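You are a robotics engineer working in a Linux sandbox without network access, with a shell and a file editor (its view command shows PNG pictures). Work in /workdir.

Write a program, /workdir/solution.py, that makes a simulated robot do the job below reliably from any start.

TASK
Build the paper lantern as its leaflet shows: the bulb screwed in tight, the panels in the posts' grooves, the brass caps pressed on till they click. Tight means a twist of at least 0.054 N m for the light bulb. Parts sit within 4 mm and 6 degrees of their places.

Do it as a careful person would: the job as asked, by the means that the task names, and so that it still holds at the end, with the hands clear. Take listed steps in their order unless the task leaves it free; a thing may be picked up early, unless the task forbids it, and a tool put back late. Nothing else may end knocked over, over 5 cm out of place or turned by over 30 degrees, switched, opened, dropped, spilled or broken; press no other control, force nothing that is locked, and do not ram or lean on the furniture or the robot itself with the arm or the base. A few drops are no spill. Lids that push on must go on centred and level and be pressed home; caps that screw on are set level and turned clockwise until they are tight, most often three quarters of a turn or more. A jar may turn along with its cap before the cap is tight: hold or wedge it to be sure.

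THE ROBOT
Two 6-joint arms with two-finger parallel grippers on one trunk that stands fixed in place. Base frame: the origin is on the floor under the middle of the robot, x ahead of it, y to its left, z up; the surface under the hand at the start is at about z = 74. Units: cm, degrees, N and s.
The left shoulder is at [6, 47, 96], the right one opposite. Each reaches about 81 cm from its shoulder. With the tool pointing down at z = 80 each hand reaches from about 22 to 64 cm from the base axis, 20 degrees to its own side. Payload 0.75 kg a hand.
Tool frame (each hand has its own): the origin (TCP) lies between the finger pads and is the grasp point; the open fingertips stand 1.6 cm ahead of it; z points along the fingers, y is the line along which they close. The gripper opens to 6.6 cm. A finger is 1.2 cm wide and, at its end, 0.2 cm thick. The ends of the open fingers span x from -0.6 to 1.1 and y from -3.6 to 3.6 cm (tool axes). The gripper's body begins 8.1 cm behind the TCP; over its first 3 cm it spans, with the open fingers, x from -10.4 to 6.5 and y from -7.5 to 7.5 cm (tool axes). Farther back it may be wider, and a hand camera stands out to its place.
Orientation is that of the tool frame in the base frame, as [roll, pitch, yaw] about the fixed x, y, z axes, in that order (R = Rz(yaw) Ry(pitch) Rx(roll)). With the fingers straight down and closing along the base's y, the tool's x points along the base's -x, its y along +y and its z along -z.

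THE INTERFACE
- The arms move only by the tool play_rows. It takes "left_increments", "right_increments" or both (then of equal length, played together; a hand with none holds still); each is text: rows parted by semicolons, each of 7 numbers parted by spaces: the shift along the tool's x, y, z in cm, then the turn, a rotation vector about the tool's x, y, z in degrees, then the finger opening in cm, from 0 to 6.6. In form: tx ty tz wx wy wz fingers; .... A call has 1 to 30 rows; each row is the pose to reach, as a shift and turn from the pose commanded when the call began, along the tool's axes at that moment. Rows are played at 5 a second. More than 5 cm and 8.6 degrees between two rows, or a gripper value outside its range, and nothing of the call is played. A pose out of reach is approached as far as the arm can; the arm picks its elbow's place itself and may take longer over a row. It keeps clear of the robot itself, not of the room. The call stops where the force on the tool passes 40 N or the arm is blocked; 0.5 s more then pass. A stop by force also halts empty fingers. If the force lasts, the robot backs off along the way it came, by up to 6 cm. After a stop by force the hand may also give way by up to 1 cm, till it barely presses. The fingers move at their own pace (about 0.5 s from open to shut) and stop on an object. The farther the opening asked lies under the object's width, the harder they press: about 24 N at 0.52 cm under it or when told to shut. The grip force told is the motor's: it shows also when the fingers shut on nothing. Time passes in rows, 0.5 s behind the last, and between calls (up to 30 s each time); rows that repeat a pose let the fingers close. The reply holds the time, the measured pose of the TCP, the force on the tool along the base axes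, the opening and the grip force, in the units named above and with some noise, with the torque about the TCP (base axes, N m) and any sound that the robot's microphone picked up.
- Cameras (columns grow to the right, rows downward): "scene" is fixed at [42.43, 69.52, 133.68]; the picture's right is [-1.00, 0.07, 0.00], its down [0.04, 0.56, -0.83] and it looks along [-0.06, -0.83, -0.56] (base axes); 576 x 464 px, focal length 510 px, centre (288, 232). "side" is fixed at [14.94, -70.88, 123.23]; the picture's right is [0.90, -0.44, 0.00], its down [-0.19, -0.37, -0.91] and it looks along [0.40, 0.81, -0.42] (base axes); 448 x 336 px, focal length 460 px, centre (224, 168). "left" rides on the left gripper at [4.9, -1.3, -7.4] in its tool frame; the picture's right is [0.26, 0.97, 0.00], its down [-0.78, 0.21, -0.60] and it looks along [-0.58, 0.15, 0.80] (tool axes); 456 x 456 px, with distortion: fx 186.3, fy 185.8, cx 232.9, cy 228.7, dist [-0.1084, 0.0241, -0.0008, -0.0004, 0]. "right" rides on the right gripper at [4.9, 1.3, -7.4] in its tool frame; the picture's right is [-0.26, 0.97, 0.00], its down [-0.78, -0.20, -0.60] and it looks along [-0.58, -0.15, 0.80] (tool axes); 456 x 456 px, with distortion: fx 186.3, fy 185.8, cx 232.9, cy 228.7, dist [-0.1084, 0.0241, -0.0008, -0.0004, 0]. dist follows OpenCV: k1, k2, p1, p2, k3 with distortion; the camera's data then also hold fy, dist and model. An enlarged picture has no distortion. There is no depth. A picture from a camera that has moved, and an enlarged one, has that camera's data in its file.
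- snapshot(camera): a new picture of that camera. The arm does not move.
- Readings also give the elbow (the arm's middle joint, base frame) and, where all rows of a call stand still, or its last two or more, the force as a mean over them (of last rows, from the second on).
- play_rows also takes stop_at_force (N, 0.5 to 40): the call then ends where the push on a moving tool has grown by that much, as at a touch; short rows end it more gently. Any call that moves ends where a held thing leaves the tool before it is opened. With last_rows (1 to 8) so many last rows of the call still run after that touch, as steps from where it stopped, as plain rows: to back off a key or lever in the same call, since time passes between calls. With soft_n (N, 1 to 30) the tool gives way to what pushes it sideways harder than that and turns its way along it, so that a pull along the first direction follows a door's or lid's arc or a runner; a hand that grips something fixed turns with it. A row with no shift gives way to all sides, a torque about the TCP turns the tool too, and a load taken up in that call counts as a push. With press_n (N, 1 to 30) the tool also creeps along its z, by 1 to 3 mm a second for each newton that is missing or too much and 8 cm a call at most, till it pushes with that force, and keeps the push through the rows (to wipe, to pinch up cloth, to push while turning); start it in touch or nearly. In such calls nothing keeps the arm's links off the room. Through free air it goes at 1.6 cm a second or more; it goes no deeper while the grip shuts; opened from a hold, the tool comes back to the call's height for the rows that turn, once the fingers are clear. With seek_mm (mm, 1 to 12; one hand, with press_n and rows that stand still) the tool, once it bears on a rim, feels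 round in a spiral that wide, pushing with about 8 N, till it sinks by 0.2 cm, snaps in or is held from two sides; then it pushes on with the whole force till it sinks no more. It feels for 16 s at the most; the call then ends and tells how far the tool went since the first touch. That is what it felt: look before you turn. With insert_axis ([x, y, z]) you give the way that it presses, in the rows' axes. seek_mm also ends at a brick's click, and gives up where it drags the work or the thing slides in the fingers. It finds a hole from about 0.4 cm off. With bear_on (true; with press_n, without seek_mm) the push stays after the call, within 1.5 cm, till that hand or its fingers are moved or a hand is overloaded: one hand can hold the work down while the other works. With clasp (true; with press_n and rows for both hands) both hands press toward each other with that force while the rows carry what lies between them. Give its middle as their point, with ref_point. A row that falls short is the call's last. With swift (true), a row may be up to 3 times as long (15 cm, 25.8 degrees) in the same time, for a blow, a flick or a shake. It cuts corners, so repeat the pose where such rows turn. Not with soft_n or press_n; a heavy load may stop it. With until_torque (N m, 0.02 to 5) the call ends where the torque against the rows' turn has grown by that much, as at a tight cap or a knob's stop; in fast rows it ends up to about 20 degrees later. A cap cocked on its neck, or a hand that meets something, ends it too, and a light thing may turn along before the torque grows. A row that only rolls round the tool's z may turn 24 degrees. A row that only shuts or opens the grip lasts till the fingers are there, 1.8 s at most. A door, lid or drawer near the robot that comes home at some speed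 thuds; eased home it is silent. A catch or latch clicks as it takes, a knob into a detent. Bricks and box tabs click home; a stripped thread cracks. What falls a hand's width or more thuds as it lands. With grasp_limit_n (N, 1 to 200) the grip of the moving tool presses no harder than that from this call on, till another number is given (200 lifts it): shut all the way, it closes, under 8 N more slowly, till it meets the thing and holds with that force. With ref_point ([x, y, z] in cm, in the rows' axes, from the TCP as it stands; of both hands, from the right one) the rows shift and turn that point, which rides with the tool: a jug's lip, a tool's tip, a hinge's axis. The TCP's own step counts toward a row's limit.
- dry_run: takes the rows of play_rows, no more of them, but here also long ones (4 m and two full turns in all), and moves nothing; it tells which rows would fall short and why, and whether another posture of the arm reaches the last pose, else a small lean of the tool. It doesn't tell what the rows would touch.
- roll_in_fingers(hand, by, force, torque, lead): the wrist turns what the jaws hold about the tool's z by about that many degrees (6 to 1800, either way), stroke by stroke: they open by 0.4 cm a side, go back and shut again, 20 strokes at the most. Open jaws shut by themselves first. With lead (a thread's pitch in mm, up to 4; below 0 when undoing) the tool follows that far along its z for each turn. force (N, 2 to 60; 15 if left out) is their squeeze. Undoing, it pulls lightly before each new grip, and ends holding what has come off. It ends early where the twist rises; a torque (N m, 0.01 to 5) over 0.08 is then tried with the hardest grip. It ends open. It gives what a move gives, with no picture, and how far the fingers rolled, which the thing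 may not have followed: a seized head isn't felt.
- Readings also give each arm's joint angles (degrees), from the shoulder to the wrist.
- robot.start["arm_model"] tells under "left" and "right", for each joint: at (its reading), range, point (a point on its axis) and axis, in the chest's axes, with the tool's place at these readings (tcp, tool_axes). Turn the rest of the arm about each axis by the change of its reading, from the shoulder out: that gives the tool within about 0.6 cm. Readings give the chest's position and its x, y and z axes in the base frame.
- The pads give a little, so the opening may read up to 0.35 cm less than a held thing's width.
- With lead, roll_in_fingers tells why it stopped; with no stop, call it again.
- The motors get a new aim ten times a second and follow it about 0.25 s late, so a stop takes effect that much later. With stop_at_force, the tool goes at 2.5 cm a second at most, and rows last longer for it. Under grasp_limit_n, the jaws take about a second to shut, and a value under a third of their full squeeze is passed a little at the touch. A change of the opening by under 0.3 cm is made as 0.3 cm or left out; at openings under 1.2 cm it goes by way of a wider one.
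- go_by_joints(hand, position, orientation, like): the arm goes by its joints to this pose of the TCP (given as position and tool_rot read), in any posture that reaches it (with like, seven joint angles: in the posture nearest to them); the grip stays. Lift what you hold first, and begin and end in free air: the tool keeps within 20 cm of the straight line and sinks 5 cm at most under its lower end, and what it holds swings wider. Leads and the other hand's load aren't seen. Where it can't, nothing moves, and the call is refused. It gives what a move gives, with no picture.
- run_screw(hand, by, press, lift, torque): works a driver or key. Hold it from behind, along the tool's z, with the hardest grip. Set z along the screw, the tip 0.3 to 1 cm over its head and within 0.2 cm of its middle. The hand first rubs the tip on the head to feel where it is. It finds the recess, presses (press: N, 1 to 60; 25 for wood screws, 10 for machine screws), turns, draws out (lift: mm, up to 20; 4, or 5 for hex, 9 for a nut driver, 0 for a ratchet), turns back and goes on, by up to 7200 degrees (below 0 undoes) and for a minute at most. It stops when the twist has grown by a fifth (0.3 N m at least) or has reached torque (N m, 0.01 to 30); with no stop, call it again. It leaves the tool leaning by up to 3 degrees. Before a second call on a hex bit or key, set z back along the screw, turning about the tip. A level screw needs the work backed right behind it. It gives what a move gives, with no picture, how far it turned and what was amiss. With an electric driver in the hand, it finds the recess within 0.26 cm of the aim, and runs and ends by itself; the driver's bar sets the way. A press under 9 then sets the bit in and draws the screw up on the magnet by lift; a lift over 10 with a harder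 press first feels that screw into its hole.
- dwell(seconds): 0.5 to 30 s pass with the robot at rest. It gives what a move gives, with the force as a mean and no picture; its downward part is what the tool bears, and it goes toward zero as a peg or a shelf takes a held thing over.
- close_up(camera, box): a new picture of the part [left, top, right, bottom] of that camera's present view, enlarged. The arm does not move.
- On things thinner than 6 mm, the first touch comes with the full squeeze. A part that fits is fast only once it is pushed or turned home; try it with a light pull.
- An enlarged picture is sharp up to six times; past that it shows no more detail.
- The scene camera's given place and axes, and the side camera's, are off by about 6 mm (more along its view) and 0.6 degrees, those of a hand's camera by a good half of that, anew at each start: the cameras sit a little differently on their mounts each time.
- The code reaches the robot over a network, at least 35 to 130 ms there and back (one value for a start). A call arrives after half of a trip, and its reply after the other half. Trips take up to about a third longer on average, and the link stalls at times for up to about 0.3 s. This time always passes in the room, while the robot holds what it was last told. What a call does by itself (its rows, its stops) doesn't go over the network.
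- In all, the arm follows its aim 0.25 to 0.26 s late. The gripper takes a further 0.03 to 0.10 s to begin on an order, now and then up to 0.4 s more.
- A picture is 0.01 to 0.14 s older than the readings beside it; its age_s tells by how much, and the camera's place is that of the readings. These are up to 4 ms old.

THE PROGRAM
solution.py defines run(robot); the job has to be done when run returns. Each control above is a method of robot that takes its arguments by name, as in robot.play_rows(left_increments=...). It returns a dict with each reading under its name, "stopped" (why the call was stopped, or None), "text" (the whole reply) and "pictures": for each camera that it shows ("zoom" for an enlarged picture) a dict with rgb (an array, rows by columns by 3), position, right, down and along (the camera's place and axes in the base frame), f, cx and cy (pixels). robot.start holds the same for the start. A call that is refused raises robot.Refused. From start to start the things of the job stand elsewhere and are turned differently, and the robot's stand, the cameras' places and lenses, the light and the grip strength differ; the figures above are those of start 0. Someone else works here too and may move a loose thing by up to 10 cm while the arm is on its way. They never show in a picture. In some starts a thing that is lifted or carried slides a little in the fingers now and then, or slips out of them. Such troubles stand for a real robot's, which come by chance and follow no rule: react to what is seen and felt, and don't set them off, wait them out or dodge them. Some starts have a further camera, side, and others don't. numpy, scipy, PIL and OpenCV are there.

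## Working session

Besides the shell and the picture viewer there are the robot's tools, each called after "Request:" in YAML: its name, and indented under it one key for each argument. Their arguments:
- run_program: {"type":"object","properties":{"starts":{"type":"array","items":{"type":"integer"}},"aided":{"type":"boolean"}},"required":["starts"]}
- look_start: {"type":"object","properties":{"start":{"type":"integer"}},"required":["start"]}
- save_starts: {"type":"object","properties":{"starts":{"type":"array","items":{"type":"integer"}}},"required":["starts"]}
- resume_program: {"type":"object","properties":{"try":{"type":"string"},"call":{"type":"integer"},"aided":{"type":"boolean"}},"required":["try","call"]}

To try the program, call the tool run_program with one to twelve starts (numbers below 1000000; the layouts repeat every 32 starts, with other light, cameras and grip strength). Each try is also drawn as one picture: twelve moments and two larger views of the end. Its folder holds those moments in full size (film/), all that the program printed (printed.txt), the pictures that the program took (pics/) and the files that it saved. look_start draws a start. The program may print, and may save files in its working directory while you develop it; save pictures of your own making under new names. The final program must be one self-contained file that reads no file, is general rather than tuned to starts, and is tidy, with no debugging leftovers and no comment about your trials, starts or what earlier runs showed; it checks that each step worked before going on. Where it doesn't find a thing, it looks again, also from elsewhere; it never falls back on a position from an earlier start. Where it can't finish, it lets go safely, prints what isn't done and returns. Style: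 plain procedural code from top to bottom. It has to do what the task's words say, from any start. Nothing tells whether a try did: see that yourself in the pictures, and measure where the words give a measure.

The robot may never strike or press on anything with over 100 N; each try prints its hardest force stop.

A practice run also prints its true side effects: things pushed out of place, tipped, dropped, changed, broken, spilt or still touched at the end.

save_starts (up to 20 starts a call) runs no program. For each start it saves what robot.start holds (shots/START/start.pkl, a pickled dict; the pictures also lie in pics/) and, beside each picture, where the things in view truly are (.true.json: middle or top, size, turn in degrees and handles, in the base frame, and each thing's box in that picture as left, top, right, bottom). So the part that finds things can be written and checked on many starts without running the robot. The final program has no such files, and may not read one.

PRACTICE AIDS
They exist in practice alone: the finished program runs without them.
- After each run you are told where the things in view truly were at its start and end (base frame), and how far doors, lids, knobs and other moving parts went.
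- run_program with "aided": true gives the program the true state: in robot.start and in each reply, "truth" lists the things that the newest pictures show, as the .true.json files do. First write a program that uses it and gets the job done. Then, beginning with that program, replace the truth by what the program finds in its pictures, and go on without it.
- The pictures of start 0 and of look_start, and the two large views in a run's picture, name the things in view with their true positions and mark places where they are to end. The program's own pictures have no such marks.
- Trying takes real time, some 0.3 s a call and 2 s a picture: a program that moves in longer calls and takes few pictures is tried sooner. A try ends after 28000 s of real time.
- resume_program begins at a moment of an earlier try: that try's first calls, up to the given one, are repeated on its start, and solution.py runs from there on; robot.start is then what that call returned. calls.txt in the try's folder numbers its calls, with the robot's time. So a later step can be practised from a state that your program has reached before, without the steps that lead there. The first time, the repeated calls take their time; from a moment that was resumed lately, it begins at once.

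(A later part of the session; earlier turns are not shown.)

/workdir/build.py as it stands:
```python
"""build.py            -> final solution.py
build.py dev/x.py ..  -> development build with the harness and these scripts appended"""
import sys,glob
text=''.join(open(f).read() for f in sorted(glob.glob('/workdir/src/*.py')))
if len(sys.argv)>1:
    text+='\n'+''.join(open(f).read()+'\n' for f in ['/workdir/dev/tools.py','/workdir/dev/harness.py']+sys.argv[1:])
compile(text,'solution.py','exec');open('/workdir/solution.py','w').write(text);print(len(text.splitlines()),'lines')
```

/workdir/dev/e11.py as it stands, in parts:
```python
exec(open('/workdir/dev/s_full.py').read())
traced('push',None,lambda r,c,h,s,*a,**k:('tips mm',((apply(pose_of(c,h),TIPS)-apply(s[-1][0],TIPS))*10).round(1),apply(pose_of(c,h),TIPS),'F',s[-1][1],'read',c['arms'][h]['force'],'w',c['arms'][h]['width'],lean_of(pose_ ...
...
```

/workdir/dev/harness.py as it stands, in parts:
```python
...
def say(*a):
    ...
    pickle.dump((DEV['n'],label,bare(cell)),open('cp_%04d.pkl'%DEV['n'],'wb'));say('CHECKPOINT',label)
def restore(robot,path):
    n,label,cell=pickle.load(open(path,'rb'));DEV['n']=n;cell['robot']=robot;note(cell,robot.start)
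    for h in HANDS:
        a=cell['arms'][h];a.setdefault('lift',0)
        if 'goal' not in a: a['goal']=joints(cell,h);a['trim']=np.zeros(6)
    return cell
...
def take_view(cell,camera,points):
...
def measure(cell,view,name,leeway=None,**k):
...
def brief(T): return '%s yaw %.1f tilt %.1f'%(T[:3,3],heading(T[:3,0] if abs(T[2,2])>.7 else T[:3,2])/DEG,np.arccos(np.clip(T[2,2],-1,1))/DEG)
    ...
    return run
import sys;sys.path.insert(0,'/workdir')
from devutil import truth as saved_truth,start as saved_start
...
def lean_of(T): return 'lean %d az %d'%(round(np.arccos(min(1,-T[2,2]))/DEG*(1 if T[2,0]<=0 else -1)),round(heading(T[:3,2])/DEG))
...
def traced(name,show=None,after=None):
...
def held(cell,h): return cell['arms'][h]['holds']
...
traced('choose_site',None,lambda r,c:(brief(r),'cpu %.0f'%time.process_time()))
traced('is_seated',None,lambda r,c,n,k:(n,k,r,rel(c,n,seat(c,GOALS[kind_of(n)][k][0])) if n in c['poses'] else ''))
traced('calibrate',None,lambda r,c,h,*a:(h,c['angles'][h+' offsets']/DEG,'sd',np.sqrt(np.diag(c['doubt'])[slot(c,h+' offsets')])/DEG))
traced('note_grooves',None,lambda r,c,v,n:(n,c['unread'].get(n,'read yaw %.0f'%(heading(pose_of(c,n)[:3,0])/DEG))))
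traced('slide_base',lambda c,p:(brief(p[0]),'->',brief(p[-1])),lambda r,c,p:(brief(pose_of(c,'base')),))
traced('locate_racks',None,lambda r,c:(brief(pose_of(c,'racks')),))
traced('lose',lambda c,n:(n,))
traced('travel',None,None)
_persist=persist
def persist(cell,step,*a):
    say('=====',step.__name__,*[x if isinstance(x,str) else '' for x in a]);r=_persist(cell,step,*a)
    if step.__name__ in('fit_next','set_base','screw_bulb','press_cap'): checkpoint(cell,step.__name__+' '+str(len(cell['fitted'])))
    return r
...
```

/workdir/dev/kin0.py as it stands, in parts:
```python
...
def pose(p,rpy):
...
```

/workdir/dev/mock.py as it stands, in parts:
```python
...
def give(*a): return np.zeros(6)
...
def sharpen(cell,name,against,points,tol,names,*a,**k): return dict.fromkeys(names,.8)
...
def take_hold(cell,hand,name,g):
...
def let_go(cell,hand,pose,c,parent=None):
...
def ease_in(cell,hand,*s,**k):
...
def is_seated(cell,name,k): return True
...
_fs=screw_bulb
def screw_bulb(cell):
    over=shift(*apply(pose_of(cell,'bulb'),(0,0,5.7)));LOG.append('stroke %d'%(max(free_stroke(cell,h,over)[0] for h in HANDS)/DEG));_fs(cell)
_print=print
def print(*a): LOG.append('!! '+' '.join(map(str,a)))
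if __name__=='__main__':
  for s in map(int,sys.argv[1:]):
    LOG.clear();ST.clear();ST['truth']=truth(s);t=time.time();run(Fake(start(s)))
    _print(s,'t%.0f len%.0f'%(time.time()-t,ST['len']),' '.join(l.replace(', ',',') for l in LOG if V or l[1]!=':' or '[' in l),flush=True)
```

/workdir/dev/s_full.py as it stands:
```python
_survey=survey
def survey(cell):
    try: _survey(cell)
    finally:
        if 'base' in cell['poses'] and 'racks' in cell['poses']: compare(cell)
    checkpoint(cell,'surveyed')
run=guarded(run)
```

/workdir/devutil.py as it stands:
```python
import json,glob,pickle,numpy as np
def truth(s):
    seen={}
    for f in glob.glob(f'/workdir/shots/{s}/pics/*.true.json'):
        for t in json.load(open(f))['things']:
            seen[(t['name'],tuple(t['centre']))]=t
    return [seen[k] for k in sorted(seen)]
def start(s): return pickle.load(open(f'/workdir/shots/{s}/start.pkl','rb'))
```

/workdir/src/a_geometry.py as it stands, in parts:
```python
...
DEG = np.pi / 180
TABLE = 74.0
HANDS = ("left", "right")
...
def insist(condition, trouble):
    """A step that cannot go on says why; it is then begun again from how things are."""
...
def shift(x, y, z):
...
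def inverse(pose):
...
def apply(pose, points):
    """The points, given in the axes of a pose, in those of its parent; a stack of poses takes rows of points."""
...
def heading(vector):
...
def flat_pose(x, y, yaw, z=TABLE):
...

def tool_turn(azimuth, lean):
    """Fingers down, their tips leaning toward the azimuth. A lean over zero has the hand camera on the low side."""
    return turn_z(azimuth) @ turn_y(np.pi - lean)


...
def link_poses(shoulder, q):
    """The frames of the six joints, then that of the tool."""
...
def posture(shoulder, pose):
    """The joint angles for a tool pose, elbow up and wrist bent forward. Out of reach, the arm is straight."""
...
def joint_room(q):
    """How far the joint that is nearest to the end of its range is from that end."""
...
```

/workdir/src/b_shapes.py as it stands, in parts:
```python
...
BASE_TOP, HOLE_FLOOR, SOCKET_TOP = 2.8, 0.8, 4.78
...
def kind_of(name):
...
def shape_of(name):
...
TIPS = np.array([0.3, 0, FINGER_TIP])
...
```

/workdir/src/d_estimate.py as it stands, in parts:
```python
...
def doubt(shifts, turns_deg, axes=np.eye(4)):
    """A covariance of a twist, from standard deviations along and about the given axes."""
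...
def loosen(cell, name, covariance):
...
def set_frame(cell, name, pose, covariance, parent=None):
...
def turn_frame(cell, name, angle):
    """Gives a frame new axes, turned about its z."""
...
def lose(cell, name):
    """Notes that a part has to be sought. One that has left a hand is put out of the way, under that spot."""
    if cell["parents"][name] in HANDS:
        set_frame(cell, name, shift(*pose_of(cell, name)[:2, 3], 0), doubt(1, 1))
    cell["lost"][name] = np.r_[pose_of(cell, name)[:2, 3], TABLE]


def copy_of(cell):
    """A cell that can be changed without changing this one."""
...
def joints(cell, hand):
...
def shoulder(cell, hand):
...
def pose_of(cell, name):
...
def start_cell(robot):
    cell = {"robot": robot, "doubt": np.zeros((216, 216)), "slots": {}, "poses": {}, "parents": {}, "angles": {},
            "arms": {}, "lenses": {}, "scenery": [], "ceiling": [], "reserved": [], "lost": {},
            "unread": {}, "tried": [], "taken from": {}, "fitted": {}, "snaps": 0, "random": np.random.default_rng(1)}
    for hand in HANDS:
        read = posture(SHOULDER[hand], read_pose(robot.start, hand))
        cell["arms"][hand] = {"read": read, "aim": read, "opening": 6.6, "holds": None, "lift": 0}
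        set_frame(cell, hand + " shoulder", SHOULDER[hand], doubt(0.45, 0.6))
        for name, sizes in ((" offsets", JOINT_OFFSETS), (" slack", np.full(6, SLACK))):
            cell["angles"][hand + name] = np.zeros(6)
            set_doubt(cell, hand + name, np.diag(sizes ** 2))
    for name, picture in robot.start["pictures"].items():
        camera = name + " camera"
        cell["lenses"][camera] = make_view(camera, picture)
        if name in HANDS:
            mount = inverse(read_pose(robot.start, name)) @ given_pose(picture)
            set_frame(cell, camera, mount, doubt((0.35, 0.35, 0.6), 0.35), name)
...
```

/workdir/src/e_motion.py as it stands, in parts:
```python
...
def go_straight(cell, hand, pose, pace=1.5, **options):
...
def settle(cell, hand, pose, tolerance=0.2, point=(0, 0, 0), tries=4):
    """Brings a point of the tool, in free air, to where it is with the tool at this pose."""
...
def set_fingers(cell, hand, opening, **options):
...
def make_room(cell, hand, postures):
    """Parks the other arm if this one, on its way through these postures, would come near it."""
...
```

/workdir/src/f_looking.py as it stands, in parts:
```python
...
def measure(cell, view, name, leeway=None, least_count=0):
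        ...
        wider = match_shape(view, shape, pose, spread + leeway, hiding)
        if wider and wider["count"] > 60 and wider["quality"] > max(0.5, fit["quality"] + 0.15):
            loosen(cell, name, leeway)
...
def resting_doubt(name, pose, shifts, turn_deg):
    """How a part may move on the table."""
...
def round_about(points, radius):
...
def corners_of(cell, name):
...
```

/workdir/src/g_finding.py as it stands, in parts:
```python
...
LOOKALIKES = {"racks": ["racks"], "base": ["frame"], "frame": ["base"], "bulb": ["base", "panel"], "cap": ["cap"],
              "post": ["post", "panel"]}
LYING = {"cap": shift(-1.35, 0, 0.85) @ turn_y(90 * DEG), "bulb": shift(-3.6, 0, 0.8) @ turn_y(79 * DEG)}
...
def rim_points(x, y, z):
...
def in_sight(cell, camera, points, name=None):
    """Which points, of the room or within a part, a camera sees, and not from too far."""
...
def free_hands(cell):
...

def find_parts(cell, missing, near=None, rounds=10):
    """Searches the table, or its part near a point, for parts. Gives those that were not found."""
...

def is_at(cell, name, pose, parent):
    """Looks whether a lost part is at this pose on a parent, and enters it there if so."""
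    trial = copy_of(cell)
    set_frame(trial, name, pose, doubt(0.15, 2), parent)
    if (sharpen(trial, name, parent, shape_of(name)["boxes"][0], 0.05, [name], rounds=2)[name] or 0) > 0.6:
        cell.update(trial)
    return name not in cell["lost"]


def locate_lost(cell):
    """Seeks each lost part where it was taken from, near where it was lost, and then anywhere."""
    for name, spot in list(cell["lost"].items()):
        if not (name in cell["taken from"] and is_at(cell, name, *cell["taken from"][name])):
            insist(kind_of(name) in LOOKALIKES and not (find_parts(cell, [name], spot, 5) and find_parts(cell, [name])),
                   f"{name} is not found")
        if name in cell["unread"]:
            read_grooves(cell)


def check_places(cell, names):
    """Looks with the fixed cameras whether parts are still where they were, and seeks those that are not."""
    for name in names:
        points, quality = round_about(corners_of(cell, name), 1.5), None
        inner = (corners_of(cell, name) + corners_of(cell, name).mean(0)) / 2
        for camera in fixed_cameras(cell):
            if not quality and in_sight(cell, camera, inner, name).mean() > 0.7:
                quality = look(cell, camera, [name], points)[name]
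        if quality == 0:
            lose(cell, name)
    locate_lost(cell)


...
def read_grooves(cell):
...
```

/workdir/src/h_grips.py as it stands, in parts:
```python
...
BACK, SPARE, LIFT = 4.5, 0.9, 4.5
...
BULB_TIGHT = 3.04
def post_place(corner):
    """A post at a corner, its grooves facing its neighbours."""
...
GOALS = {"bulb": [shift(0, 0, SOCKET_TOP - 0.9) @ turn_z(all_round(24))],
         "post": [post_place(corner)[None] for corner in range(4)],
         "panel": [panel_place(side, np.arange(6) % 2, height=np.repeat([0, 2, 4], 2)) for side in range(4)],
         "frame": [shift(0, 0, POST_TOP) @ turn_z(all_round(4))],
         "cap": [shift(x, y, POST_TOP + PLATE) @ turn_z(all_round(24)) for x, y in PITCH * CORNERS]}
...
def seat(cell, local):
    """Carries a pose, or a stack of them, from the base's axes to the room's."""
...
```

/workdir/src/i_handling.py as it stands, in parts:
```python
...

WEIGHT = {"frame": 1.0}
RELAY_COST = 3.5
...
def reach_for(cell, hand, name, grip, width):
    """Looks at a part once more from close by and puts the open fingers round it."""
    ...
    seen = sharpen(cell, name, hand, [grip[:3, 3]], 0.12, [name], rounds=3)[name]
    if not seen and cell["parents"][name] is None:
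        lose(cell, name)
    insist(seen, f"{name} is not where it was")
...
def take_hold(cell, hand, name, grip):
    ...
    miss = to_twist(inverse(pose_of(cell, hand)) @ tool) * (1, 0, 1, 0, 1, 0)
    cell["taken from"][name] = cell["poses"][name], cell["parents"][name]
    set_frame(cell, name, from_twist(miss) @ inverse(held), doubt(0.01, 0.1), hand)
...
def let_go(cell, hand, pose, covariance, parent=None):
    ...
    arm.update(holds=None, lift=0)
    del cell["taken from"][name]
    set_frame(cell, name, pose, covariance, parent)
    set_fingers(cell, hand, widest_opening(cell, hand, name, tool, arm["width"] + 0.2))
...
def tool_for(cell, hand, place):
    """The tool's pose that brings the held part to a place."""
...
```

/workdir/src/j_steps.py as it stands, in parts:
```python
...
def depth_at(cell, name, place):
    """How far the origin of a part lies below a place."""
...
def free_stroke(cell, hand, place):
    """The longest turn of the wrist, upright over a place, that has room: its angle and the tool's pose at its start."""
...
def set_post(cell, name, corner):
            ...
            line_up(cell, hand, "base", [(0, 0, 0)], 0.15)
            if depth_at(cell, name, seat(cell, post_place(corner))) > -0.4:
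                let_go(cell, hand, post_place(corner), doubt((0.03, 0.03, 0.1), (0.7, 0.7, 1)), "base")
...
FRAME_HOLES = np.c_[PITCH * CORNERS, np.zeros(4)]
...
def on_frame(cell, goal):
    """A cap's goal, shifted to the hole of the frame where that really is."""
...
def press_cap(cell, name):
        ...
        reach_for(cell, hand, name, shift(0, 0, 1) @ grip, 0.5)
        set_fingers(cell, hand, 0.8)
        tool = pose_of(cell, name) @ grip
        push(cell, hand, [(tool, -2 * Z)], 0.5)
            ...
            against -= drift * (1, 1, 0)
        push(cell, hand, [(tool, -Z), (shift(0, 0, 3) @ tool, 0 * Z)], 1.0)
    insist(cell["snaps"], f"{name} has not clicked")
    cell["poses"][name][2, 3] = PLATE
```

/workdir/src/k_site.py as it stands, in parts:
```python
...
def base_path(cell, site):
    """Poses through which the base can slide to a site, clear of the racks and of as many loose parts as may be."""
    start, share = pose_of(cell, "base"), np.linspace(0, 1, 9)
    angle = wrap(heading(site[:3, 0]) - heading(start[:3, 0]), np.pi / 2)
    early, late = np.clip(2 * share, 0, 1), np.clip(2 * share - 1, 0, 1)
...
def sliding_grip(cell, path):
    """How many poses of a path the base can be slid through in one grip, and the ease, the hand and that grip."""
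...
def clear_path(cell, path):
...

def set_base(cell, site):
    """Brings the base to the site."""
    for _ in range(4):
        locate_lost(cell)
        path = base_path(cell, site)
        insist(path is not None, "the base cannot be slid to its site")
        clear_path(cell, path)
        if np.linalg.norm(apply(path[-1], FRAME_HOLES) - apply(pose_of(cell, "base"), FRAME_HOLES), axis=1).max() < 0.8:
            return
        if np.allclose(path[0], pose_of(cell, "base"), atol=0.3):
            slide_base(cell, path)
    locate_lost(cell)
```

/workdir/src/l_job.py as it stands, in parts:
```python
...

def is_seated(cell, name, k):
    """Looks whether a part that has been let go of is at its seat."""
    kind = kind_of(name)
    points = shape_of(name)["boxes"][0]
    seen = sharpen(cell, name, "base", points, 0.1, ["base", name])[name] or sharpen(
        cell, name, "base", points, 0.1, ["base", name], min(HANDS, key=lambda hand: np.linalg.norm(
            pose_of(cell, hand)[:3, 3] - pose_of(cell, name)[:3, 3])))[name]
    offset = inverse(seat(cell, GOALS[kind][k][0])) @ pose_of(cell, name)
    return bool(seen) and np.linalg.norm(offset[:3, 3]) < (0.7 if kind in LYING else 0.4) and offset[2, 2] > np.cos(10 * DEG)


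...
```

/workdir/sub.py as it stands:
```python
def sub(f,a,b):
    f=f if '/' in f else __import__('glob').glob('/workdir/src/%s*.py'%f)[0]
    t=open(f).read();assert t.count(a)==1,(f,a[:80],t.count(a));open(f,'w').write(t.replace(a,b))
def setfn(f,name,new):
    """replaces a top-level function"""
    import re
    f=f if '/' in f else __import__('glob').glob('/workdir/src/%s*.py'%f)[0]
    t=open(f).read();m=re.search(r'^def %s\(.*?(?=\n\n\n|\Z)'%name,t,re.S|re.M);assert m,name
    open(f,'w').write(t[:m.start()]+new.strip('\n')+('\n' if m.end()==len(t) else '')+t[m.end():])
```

```bash
cd /workdir && cat > /tmp/ed11.py <<'E'
import sys;sys.path.insert(0,'/workdir')
from sub import *
sub('j_','''        set_fingers(cell, hand, 0.8)
''','''        set_fingers(cell, hand, 0.6)
''')
sub('j_','''        push(cell, hand, [(tool, -Z), (shift(0, 0, 3) @ tool, 0 * Z)], 1.0)
''','''        push(cell, hand, [(tool, 0 * Z)], 1.0)
        go_straight(cell, hand, shift(0, 0, 3) @ tool, opening=2.4)
''')
setfn('j_','screw_bulb','''def screw_bulb(cell):
    """Turns the bulb stroke by stroke, till it is down on its socket and the wrist feels it hold.

    The hand bears down while it turns; otherwise the thread would lift the base and turn it along.
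    """
    locate_lost(cell)
    over = shift(*apply(pose_of(cell, "bulb"), (0, 0, 5.6)))
    hand = max(HANDS, key=lambda hand: free_stroke(cell, hand, over)[0] + joint_room(
        posture(shoulder(cell, hand), over @ tool_turn(0, 0)) * (1, 1, 1, 1, 1, 0)))
    stroke, tool = free_stroke(cell, hand, over)
    insist(stroke > 0, "there is no room to turn the bulb")
    reach_for(cell, hand, "bulb", inverse(pose_of(cell, "bulb")) @ tool, 3.6)
    arm, squeeze = cell["arms"][hand], 10
    rolls = np.linspace(0, stroke, int(stroke / (15 * DEG)) + 2)[:, None] * np.eye(6)[5]
    for _ in range(int(14 * np.pi / stroke)):
        tool[:3, 3] = apply(pose_of(cell, "bulb"), (0, 0, 5.5))
        miss = pose_of(cell, hand)[:3, 3] - tool[:3, 3]
        if np.hypot(*miss[:2]) > 0.25 or abs(miss[2]) > 0.7:
            settle(cell, hand, tool, 0.2, tries=2)
        set_fingers(cell, hand, 0, grasp_limit_n=squeeze)
        insist(arm["width"] > 2, "the bulb is not between the fingers")
        tool[2, 3] = pose_of(cell, hand)[2, 3]
        push(cell, hand, [(tool, -3 * Z)])
        bearing = arm["aim"]
        eased = bearing + give(cell, hand, link_poses(shoulder(cell, hand), joints(cell, hand)), 4 * Z)
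        twist = play(cell, hand, np.r_[bearing + rolls, eased + rolls[[-1, -1]]])[hand + "_ft_torque"][2]
        set_fingers(cell, hand, 5.4)
        play(cell, hand, eased + rolls[::-1])
        loosen(cell, "base", doubt((0.1, 0.1, 0), (0, 0, 3)))
        loosen(cell, "bulb", doubt((0.02, 0.02, 0.2), (1.5, 1.5, 0)))
        seen = sharpen(cell, "bulb", "base", [(0, 0, 7)], 0.06, ["base", "bulb"])
        if seen["base"] == 0 and not find_turned(cell):
            lose(cell, "base")
        insist(seen["bulb"] and not cell["lost"], "the bulb is not seen on the base")
        down = cell["poses"]["bulb"][2, 3] < BULB_TIGHT + 0.12
        if down and twist > 0.11:
            go_straight(cell, hand, shift(0, 0, BACK) @ pose_of(cell, hand))
            return
        squeeze = min(squeeze + 1.5 * down, 16)
    raise RuntimeError("the bulb does not get tight")
''')
setfn('g_','is_at','''def is_at(cell, name, pose, parent):
    """Looks whether a lost part is at this pose on a parent, and enters it there if so."""
    lost = {key: cell[key][name] for key in ("poses", "parents", "lost")}
    set_frame(cell, name, pose, doubt(0.15, 2), parent)
    points = shape_of(name)["boxes"][0]
    for helper in (None, nearest_free_hand(cell, name)):
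        if (sharpen(cell, name, parent, points, 0.05, [name], helper, rounds=2)[name] or 0) > 0.6:
            return True
        set_frame(cell, name, pose, doubt(0.15, 2), parent)
    for key, value in lost.items():
        cell[key][name] = value
    return False


def find_turned(cell):
    """Looks whether the base is still about where it was, but turned, and enters it so if it is."""
    inner = apply(pose_of(cell, "base"), rim_points(6, 6, BASE_TOP + 0.2))
    for camera in sorted(cell["lenses"], key=lambda camera: -in_sight(cell, camera, inner, "base").mean())[:2]:
        view, trials = take_view(cell, camera, round_about(corners_of(cell, "base"), 3.5)), []
        for angle in np.arange(-45, 31, 15) * DEG:
            trial = copy_of(cell)
            turn_frame(trial, "base", angle)
            loosen(trial, "base", doubt((0.4, 0.4, 0.02), (0.1, 0.1, 6)))
            trials.append((measure(trial, view, "base", least_count=220) or 0, trial))
        quality, trial = max(trials, key=lambda option: option[0])
        if quality > 0.52:
            cell.update(trial)
            cell["lost"].pop("base", None)
            return True
    return False
''')
setfn('g_','locate_lost','''def locate_lost(cell):
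    """Seeks each lost part where it last rested, near where it was lost, and then anywhere."""
    for name, spot in list(cell["lost"].items()):
        if not (find_turned(cell) if name == "base" else name in cell["rested"] and is_at(cell, name, *cell["rested"][name])):
            insist(kind_of(name) in LOOKALIKES and not (find_parts(cell, [name], spot, 5) and find_parts(cell, [name])),
                   f"{name} is not found")
        if name in cell["unread"]:
            read_grooves(cell)
''')
sub('g_','''def find_parts(cell, missing''','''def nearest_free_hand(cell, name):
    middle = pose_of(cell, name)[:3, 3]
    return min(free_hands(cell), key=lambda hand: np.linalg.norm(pose_of(cell, hand)[:3, 3] - middle))


def find_parts(cell, missing''')
sub('d_','"taken from": {}','"rested": {}')
sub('d_','''        set_frame(cell, name, shift(*pose_of(cell, name)[:2, 3], 0), doubt(1, 1))
''','''        set_frame(cell, name, shift(*pose_of(cell, name)[:2, 3], TABLE * (name == "base")), doubt(1, 1))
    elif cell["parents"][name]:
        cell["rested"][name] = cell["poses"][name], cell["parents"][name]
''')
sub('i_','cell["taken from"][name] = ','cell["rested"][name] = ')
sub('i_','''    del cell["taken from"][name]
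''','''    del cell["rested"][name]
''')
sub('l_','cell["taken from"]','cell["rested"]')
sub('i_','''    if not seen and cell["parents"][name] is None:
        lose''','''    if seen == 0 or (not seen and cell["parents"][name] is None):
        lose''')
sub('i_','WEIGHT = {"frame": 1.0}','WEIGHT = {"frame": 1.0, "base": 6.5}')
sub('f_','wider["count"] > 60 and','wider["count"] > (220 if name == "base" else 60) and')
setfn('l_','is_seated','''def is_seated(cell, name, k):
    """Looks whether a part that has been let go of is at its seat."""
    kind, parent, points = kind_of(name), cell["parents"][name], shape_of(name)["boxes"][0]
    seen = (sharpen(cell, name, parent, points, 0.1, [parent, name])[name]
            or sharpen(cell, name, parent, points, 0.1, [parent, name], nearest_free_hand(cell, name))[name])
    if not seen:
        lose(cell, name)
    offset = inverse(on_frame(cell, GOALS[kind][k][0]) if kind == "cap" else seat(cell, GOALS[kind][k][0])) @ pose_of(cell, name)
    return bool(seen) and np.linalg.norm(offset[:3, 3]) < (0.7 if kind in LYING else 0.4) and offset[2, 2] > np.cos(10 * DEG)
''')
sub('j_','''            if depth_at(cell, name, seat(cell, post_place(corner))) > -0.4:''','''            if abs(depth_at(cell, name, seat(cell, post_place(corner)))) < 0.4:''')
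sub('k_','''    start, share = pose_of(cell, "base"), np.linspace(0, 1, 9)
''','''    start, share = levelled(pose_of(cell, "base"), site[2, 3]), np.linspace(0, 1, 9)
''')
sub('a_','''def tool_turn(''','''def levelled(pose, z):
    return flat_pose(pose[0, 3], pose[1, 3], heading(pose[:3, 0]), z)


def tool_turn(''')
setfn('k_','slide_base','''def path_length(path):
    """How far a corner of the base is from where the path would bring it."""
    return np.linalg.norm(apply(path[-1], FRAME_HOLES) - apply(path[0], FRAME_HOLES), axis=1).max()


def watch_base(cell, against):
    loosen(cell, "base", doubt((0.15, 0.15, 0.1), (1, 1, 7)))
    return sharpen(cell, "base", against, FRAME_HOLES, 0.1, ["base"], rounds=2)["base"] or find_turned(cell)


def slide_base(cell, path):
    """Takes the base by its socket and draws it along a path. The hand bears its weight, or it would not turn."""
    count, _, hand, grip = sliding_grip(cell, path)
    insist(count > 1, "the base is out of reach")
    take_hold(cell, hand, "base", grip)
    make_room(cell, hand, posture(shoulder(cell, hand), tool_for(cell, hand, path[:count])))
    ease_in(cell, hand, (path[0], 0 * Z))
    site, pull = path[-1], np.zeros(3)
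    for _ in range(7):
        path = base_path(cell, site) if watch_base(cell, hand) else None
        count = 0 if path is None or path_length(path) < 0.5 else sliding_grip(cell, path)[0]
        if count < 2:
            break
        path = path[1:count if path_length(path) < 7 else min(count, 5)]
        if ease_in(cell, hand, *[(shift(*pull) @ place, 0 * Z) for place in path])["stopped"]:
            break
        pull = np.clip(pull / 2 + (path[-1] - pose_of(cell, "base"))[:3, 3] * (0.7, 0.7, 0), -1.5, 1.5)
    place = levelled(pose_of(cell, "base"), site[2, 3])
    ease_in(cell, hand, (place, -WEIGHT["base"] * Z))
    let_go(cell, hand, place, resting_doubt("base", place, 0.4, 4))
    if not (sharpen(cell, "base", None, FRAME_HOLES, 0.05, ["base"], rounds=3)["base"] or find_turned(cell)):
        lose(cell, "base")
''')
setfn('k_','set_base','''def set_base(cell, site):
    """Brings the base to the site, or as near to it as a few grips do."""
    for _ in range(4):
        locate_lost(cell)
        path = base_path(cell, site)
        insist(path is not None, "the base cannot be slid to its site")
        clear_path(cell, path)
        if path_length(path) < 0.9:
            return
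        if np.allclose(path[0], pose_of(cell, "base"), atol=0.3):
            slide_base(cell, path)
    locate_lost(cell)
''')
E
python3 /tmp/ed11.py && grep -n "taken from" src/* dev/mock.py dev/harness.py; sed -i "s/^def restore(robot,path):/def restore(robot,path):/; s/DEV\['n'\]=n;cell\['robot'\]=robot;/DEV['n']=n;cell['robot']=robot;cell.setdefault('rested',{});/" dev/harness.py; cat >> dev/s_full.py <<'E'
E
python3 - <<'E'
s=open('/workdir/dev/s_full.py').read()
s=s.replace("traced('travel',None,None)\n","""traced('find_turned',None,lambda r,c:(r,brief(pose_of(c,'base'))))
traced('watch_base',None,lambda r,c,h:(r,brief(pose_of(c,'base')),'w',c['arms'][h]['width']))
traced('is_at',None,lambda r,c,n,*a:(n,r))
_play=play
def play(cell,hand,aims,*a,**k):
    r=_play(cell,hand,aims,*a,**k)
    if len(aims)>5 and np.ptp(aims[:,5])>.7 and np.ptp(aims[:,0])<.01 and cell['arms'][hand]['opening']==0: say('  stroke twist',r[hand+'_ft_torque'][2],'F',r[hand+'_force'],'w',r[hand+'_width'],'bulb z before',cell['poses']['bulb'][2,3],'base',brief(pose_of(cell,'base')))
    return r
_push=push
def push(cell,h,s,*a,**k):
    r=_push(cell,h,s,*a,**k)
    if not held(cell,h) and 0<cell['arms'][h]['opening']<1: say('  press tips',apply(pose_of(cell,h),TIPS),'F',s[-1][1][2],'w',cell['arms'][h]['width'],lean_of(pose_of(cell,h)))
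    return r
""")
open('/workdir/dev/s_full.py','w').write(s)
E
python3 build.py dev/s_full.py; cat mockall; cat dev/mock.py
```

```text
2802 lines
#!/bin/bash
# mockall a b c ... : runs the mock on two cores
cd /workdir; printf '%s\n' "$@" | V=1 OMP_NUM_THREADS=1 xargs -P2 -n1 python3 dev/mock.py 2>&1 | sed -E 's/(!! Trouble: [^.]*\. )\1+/\1x /g' | sort -n
# kinematic mock: ideal joints and perception; tests the planning of the whole job
exec(open('/workdir/dev/lib.py').read())
V=os.environ.get('V')
def lean_of(T): return round(np.arccos(min(1,-T[2,2]))/DEG*(1 if T[2,0]<=0 else -1)),round(heading(T[:3,2])/DEG)
LOG=[];ST={}
def restate_aim(cell,hand): cell['arms'][hand].update(trim=np.zeros(6),way=np.zeros(6),goal=joints(cell,hand),aim=joints(cell,hand))
def follow(cell,hand,way,pace=3,hold=0,opening=None,**k):
    arm=cell['arms'][hand];way=finely(way,.7)
    if opening is not None: arm['width']=arm['opening']=opening
    lim=np.minimum(way-(JOINT_RANGE[0]-DEG*np.array([10,10,8,10,8,8])),JOINT_RANGE[1]+DEG*np.array([10,3,5,10,5,8])-way)
    if lim.min()<0: LOG.append('LIMIT j%d %.0f'%(np.argmin(lim.min(0))+1,lim.min()/DEG))
    b=arm_bodies(hand,link_poses(shoulder(cell,hand),way),arm['width'])
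    g=gaps(b[:-2],room(cell,more=arm_at(cell,OTHER[hand],joints(cell,OTHER[hand])))).min()
    if g<.3: LOG.append('CLOSE %.1f in %s'%(g,sys._getframe(3).f_code.co_name))
    ST['len']=ST.get('len',0)+np.linalg.norm(np.diff(way,axis=0)*JOINT_REACH,axis=1).sum()
    arm['read']=way[-1];arm['goal']=arm['aim']=way[-1];return {'stopped':None}
def give(*a): return np.zeros(6)
def play(cell,hand,aims,opening=None,**k):
    arm=cell['arms'][hand]
    if opening is not None: arm['opening']=opening;arm['width']=opening or (3.3 if sys._getframe(2).f_code.co_name=='screw_bulb' else arm['width']-1.3 if arm['width']>2 else .4)
    if sys._getframe(1).f_code.co_name=='screw_bulb': cell['poses']['bulb']=shift(0,0,BULB_TIGHT)@turn_z(0)
    return {hand+'_ft_torque':[0,0,.2],'stopped':None}
def sharpen(cell,name,against,points,tol,names,*a,**k): return dict.fromkeys(names,.8)
def point_doubt(*a): return 0
def check_places(*a): pass
def survey(cell): put_truth(cell,ST['truth'])
_pu=take_hold
def take_hold(cell,hand,name,g):
    LOG.append('%s:%s%s'%(hand[0].upper(),name,lean_of(pose_of(cell,name)@GRIPS[kind_of(name)]['taken'][g])));_pu(cell,hand,name,g)
_lg=let_go
def let_go(cell,hand,pose,c,parent=None):
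    LOG[-1]+='>%s%s'%('' if parent else '[%.0f,%.0f]'%tuple(pose[:2,3]),lean_of(pose_of(cell,hand)));_lg(cell,hand,pose,c,parent)
_ei=ease_in
def ease_in(cell,hand,*s,**k):
    cell['snaps']+=s[-1][1][2]<-6;return _ei(cell,hand,*s,**k)
_is=is_seated
def is_seated(cell,name,k): return True
_cs=choose_site
def choose_site(cell):
    t=time.time();s=_cs(cell);LOG.append('SITE (%.1f,%.1f|%.0f) %.1f t%.0f'%(*s[:2,3],heading(s[:3,0])/DEG,sum(site_eases(cell,s,[])),time.time()-t));return s
_fs=screw_bulb
def screw_bulb(cell):
    over=shift(*apply(pose_of(cell,'bulb'),(0,0,5.7)));LOG.append('stroke %d'%(max(free_stroke(cell,h,over)[0] for h in HANDS)/DEG));_fs(cell)
_print=print
def print(*a): LOG.append('!! '+' '.join(map(str,a)))
if __name__=='__main__':
  for s in map(int,sys.argv[1:]):
    LOG.clear();ST.clear();ST['truth']=truth(s);t=time.time();run(Fake(start(s)))
    _print(s,'t%.0f len%.0f'%(time.time()-t,ST['len']),' '.join(l.replace(', ',',') for l in LOG if V or l[1]!=':' or '[' in l),flush=True)
```

```bash
cd /workdir && ls && wc -l src/*.py
```

```text
__pycache__
build.py
dev
devutil.py
lg
mockall
mont.py
pics
runs
shots
solution.py
src
start0
sub.py
vw
   179 src/a_geometry.py
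   161 src/b_shapes.py
   231 src/c_edges.py
   183 src/d_estimate.py
   245 src/e_motion.py
   208 src/f_looking.py
   409 src/g_finding.py
   169 src/h_grips.py
   201 src/i_handling.py
   294 src/j_steps.py
   217 src/k_site.py
   128 src/l_job.py
  2625 total
```

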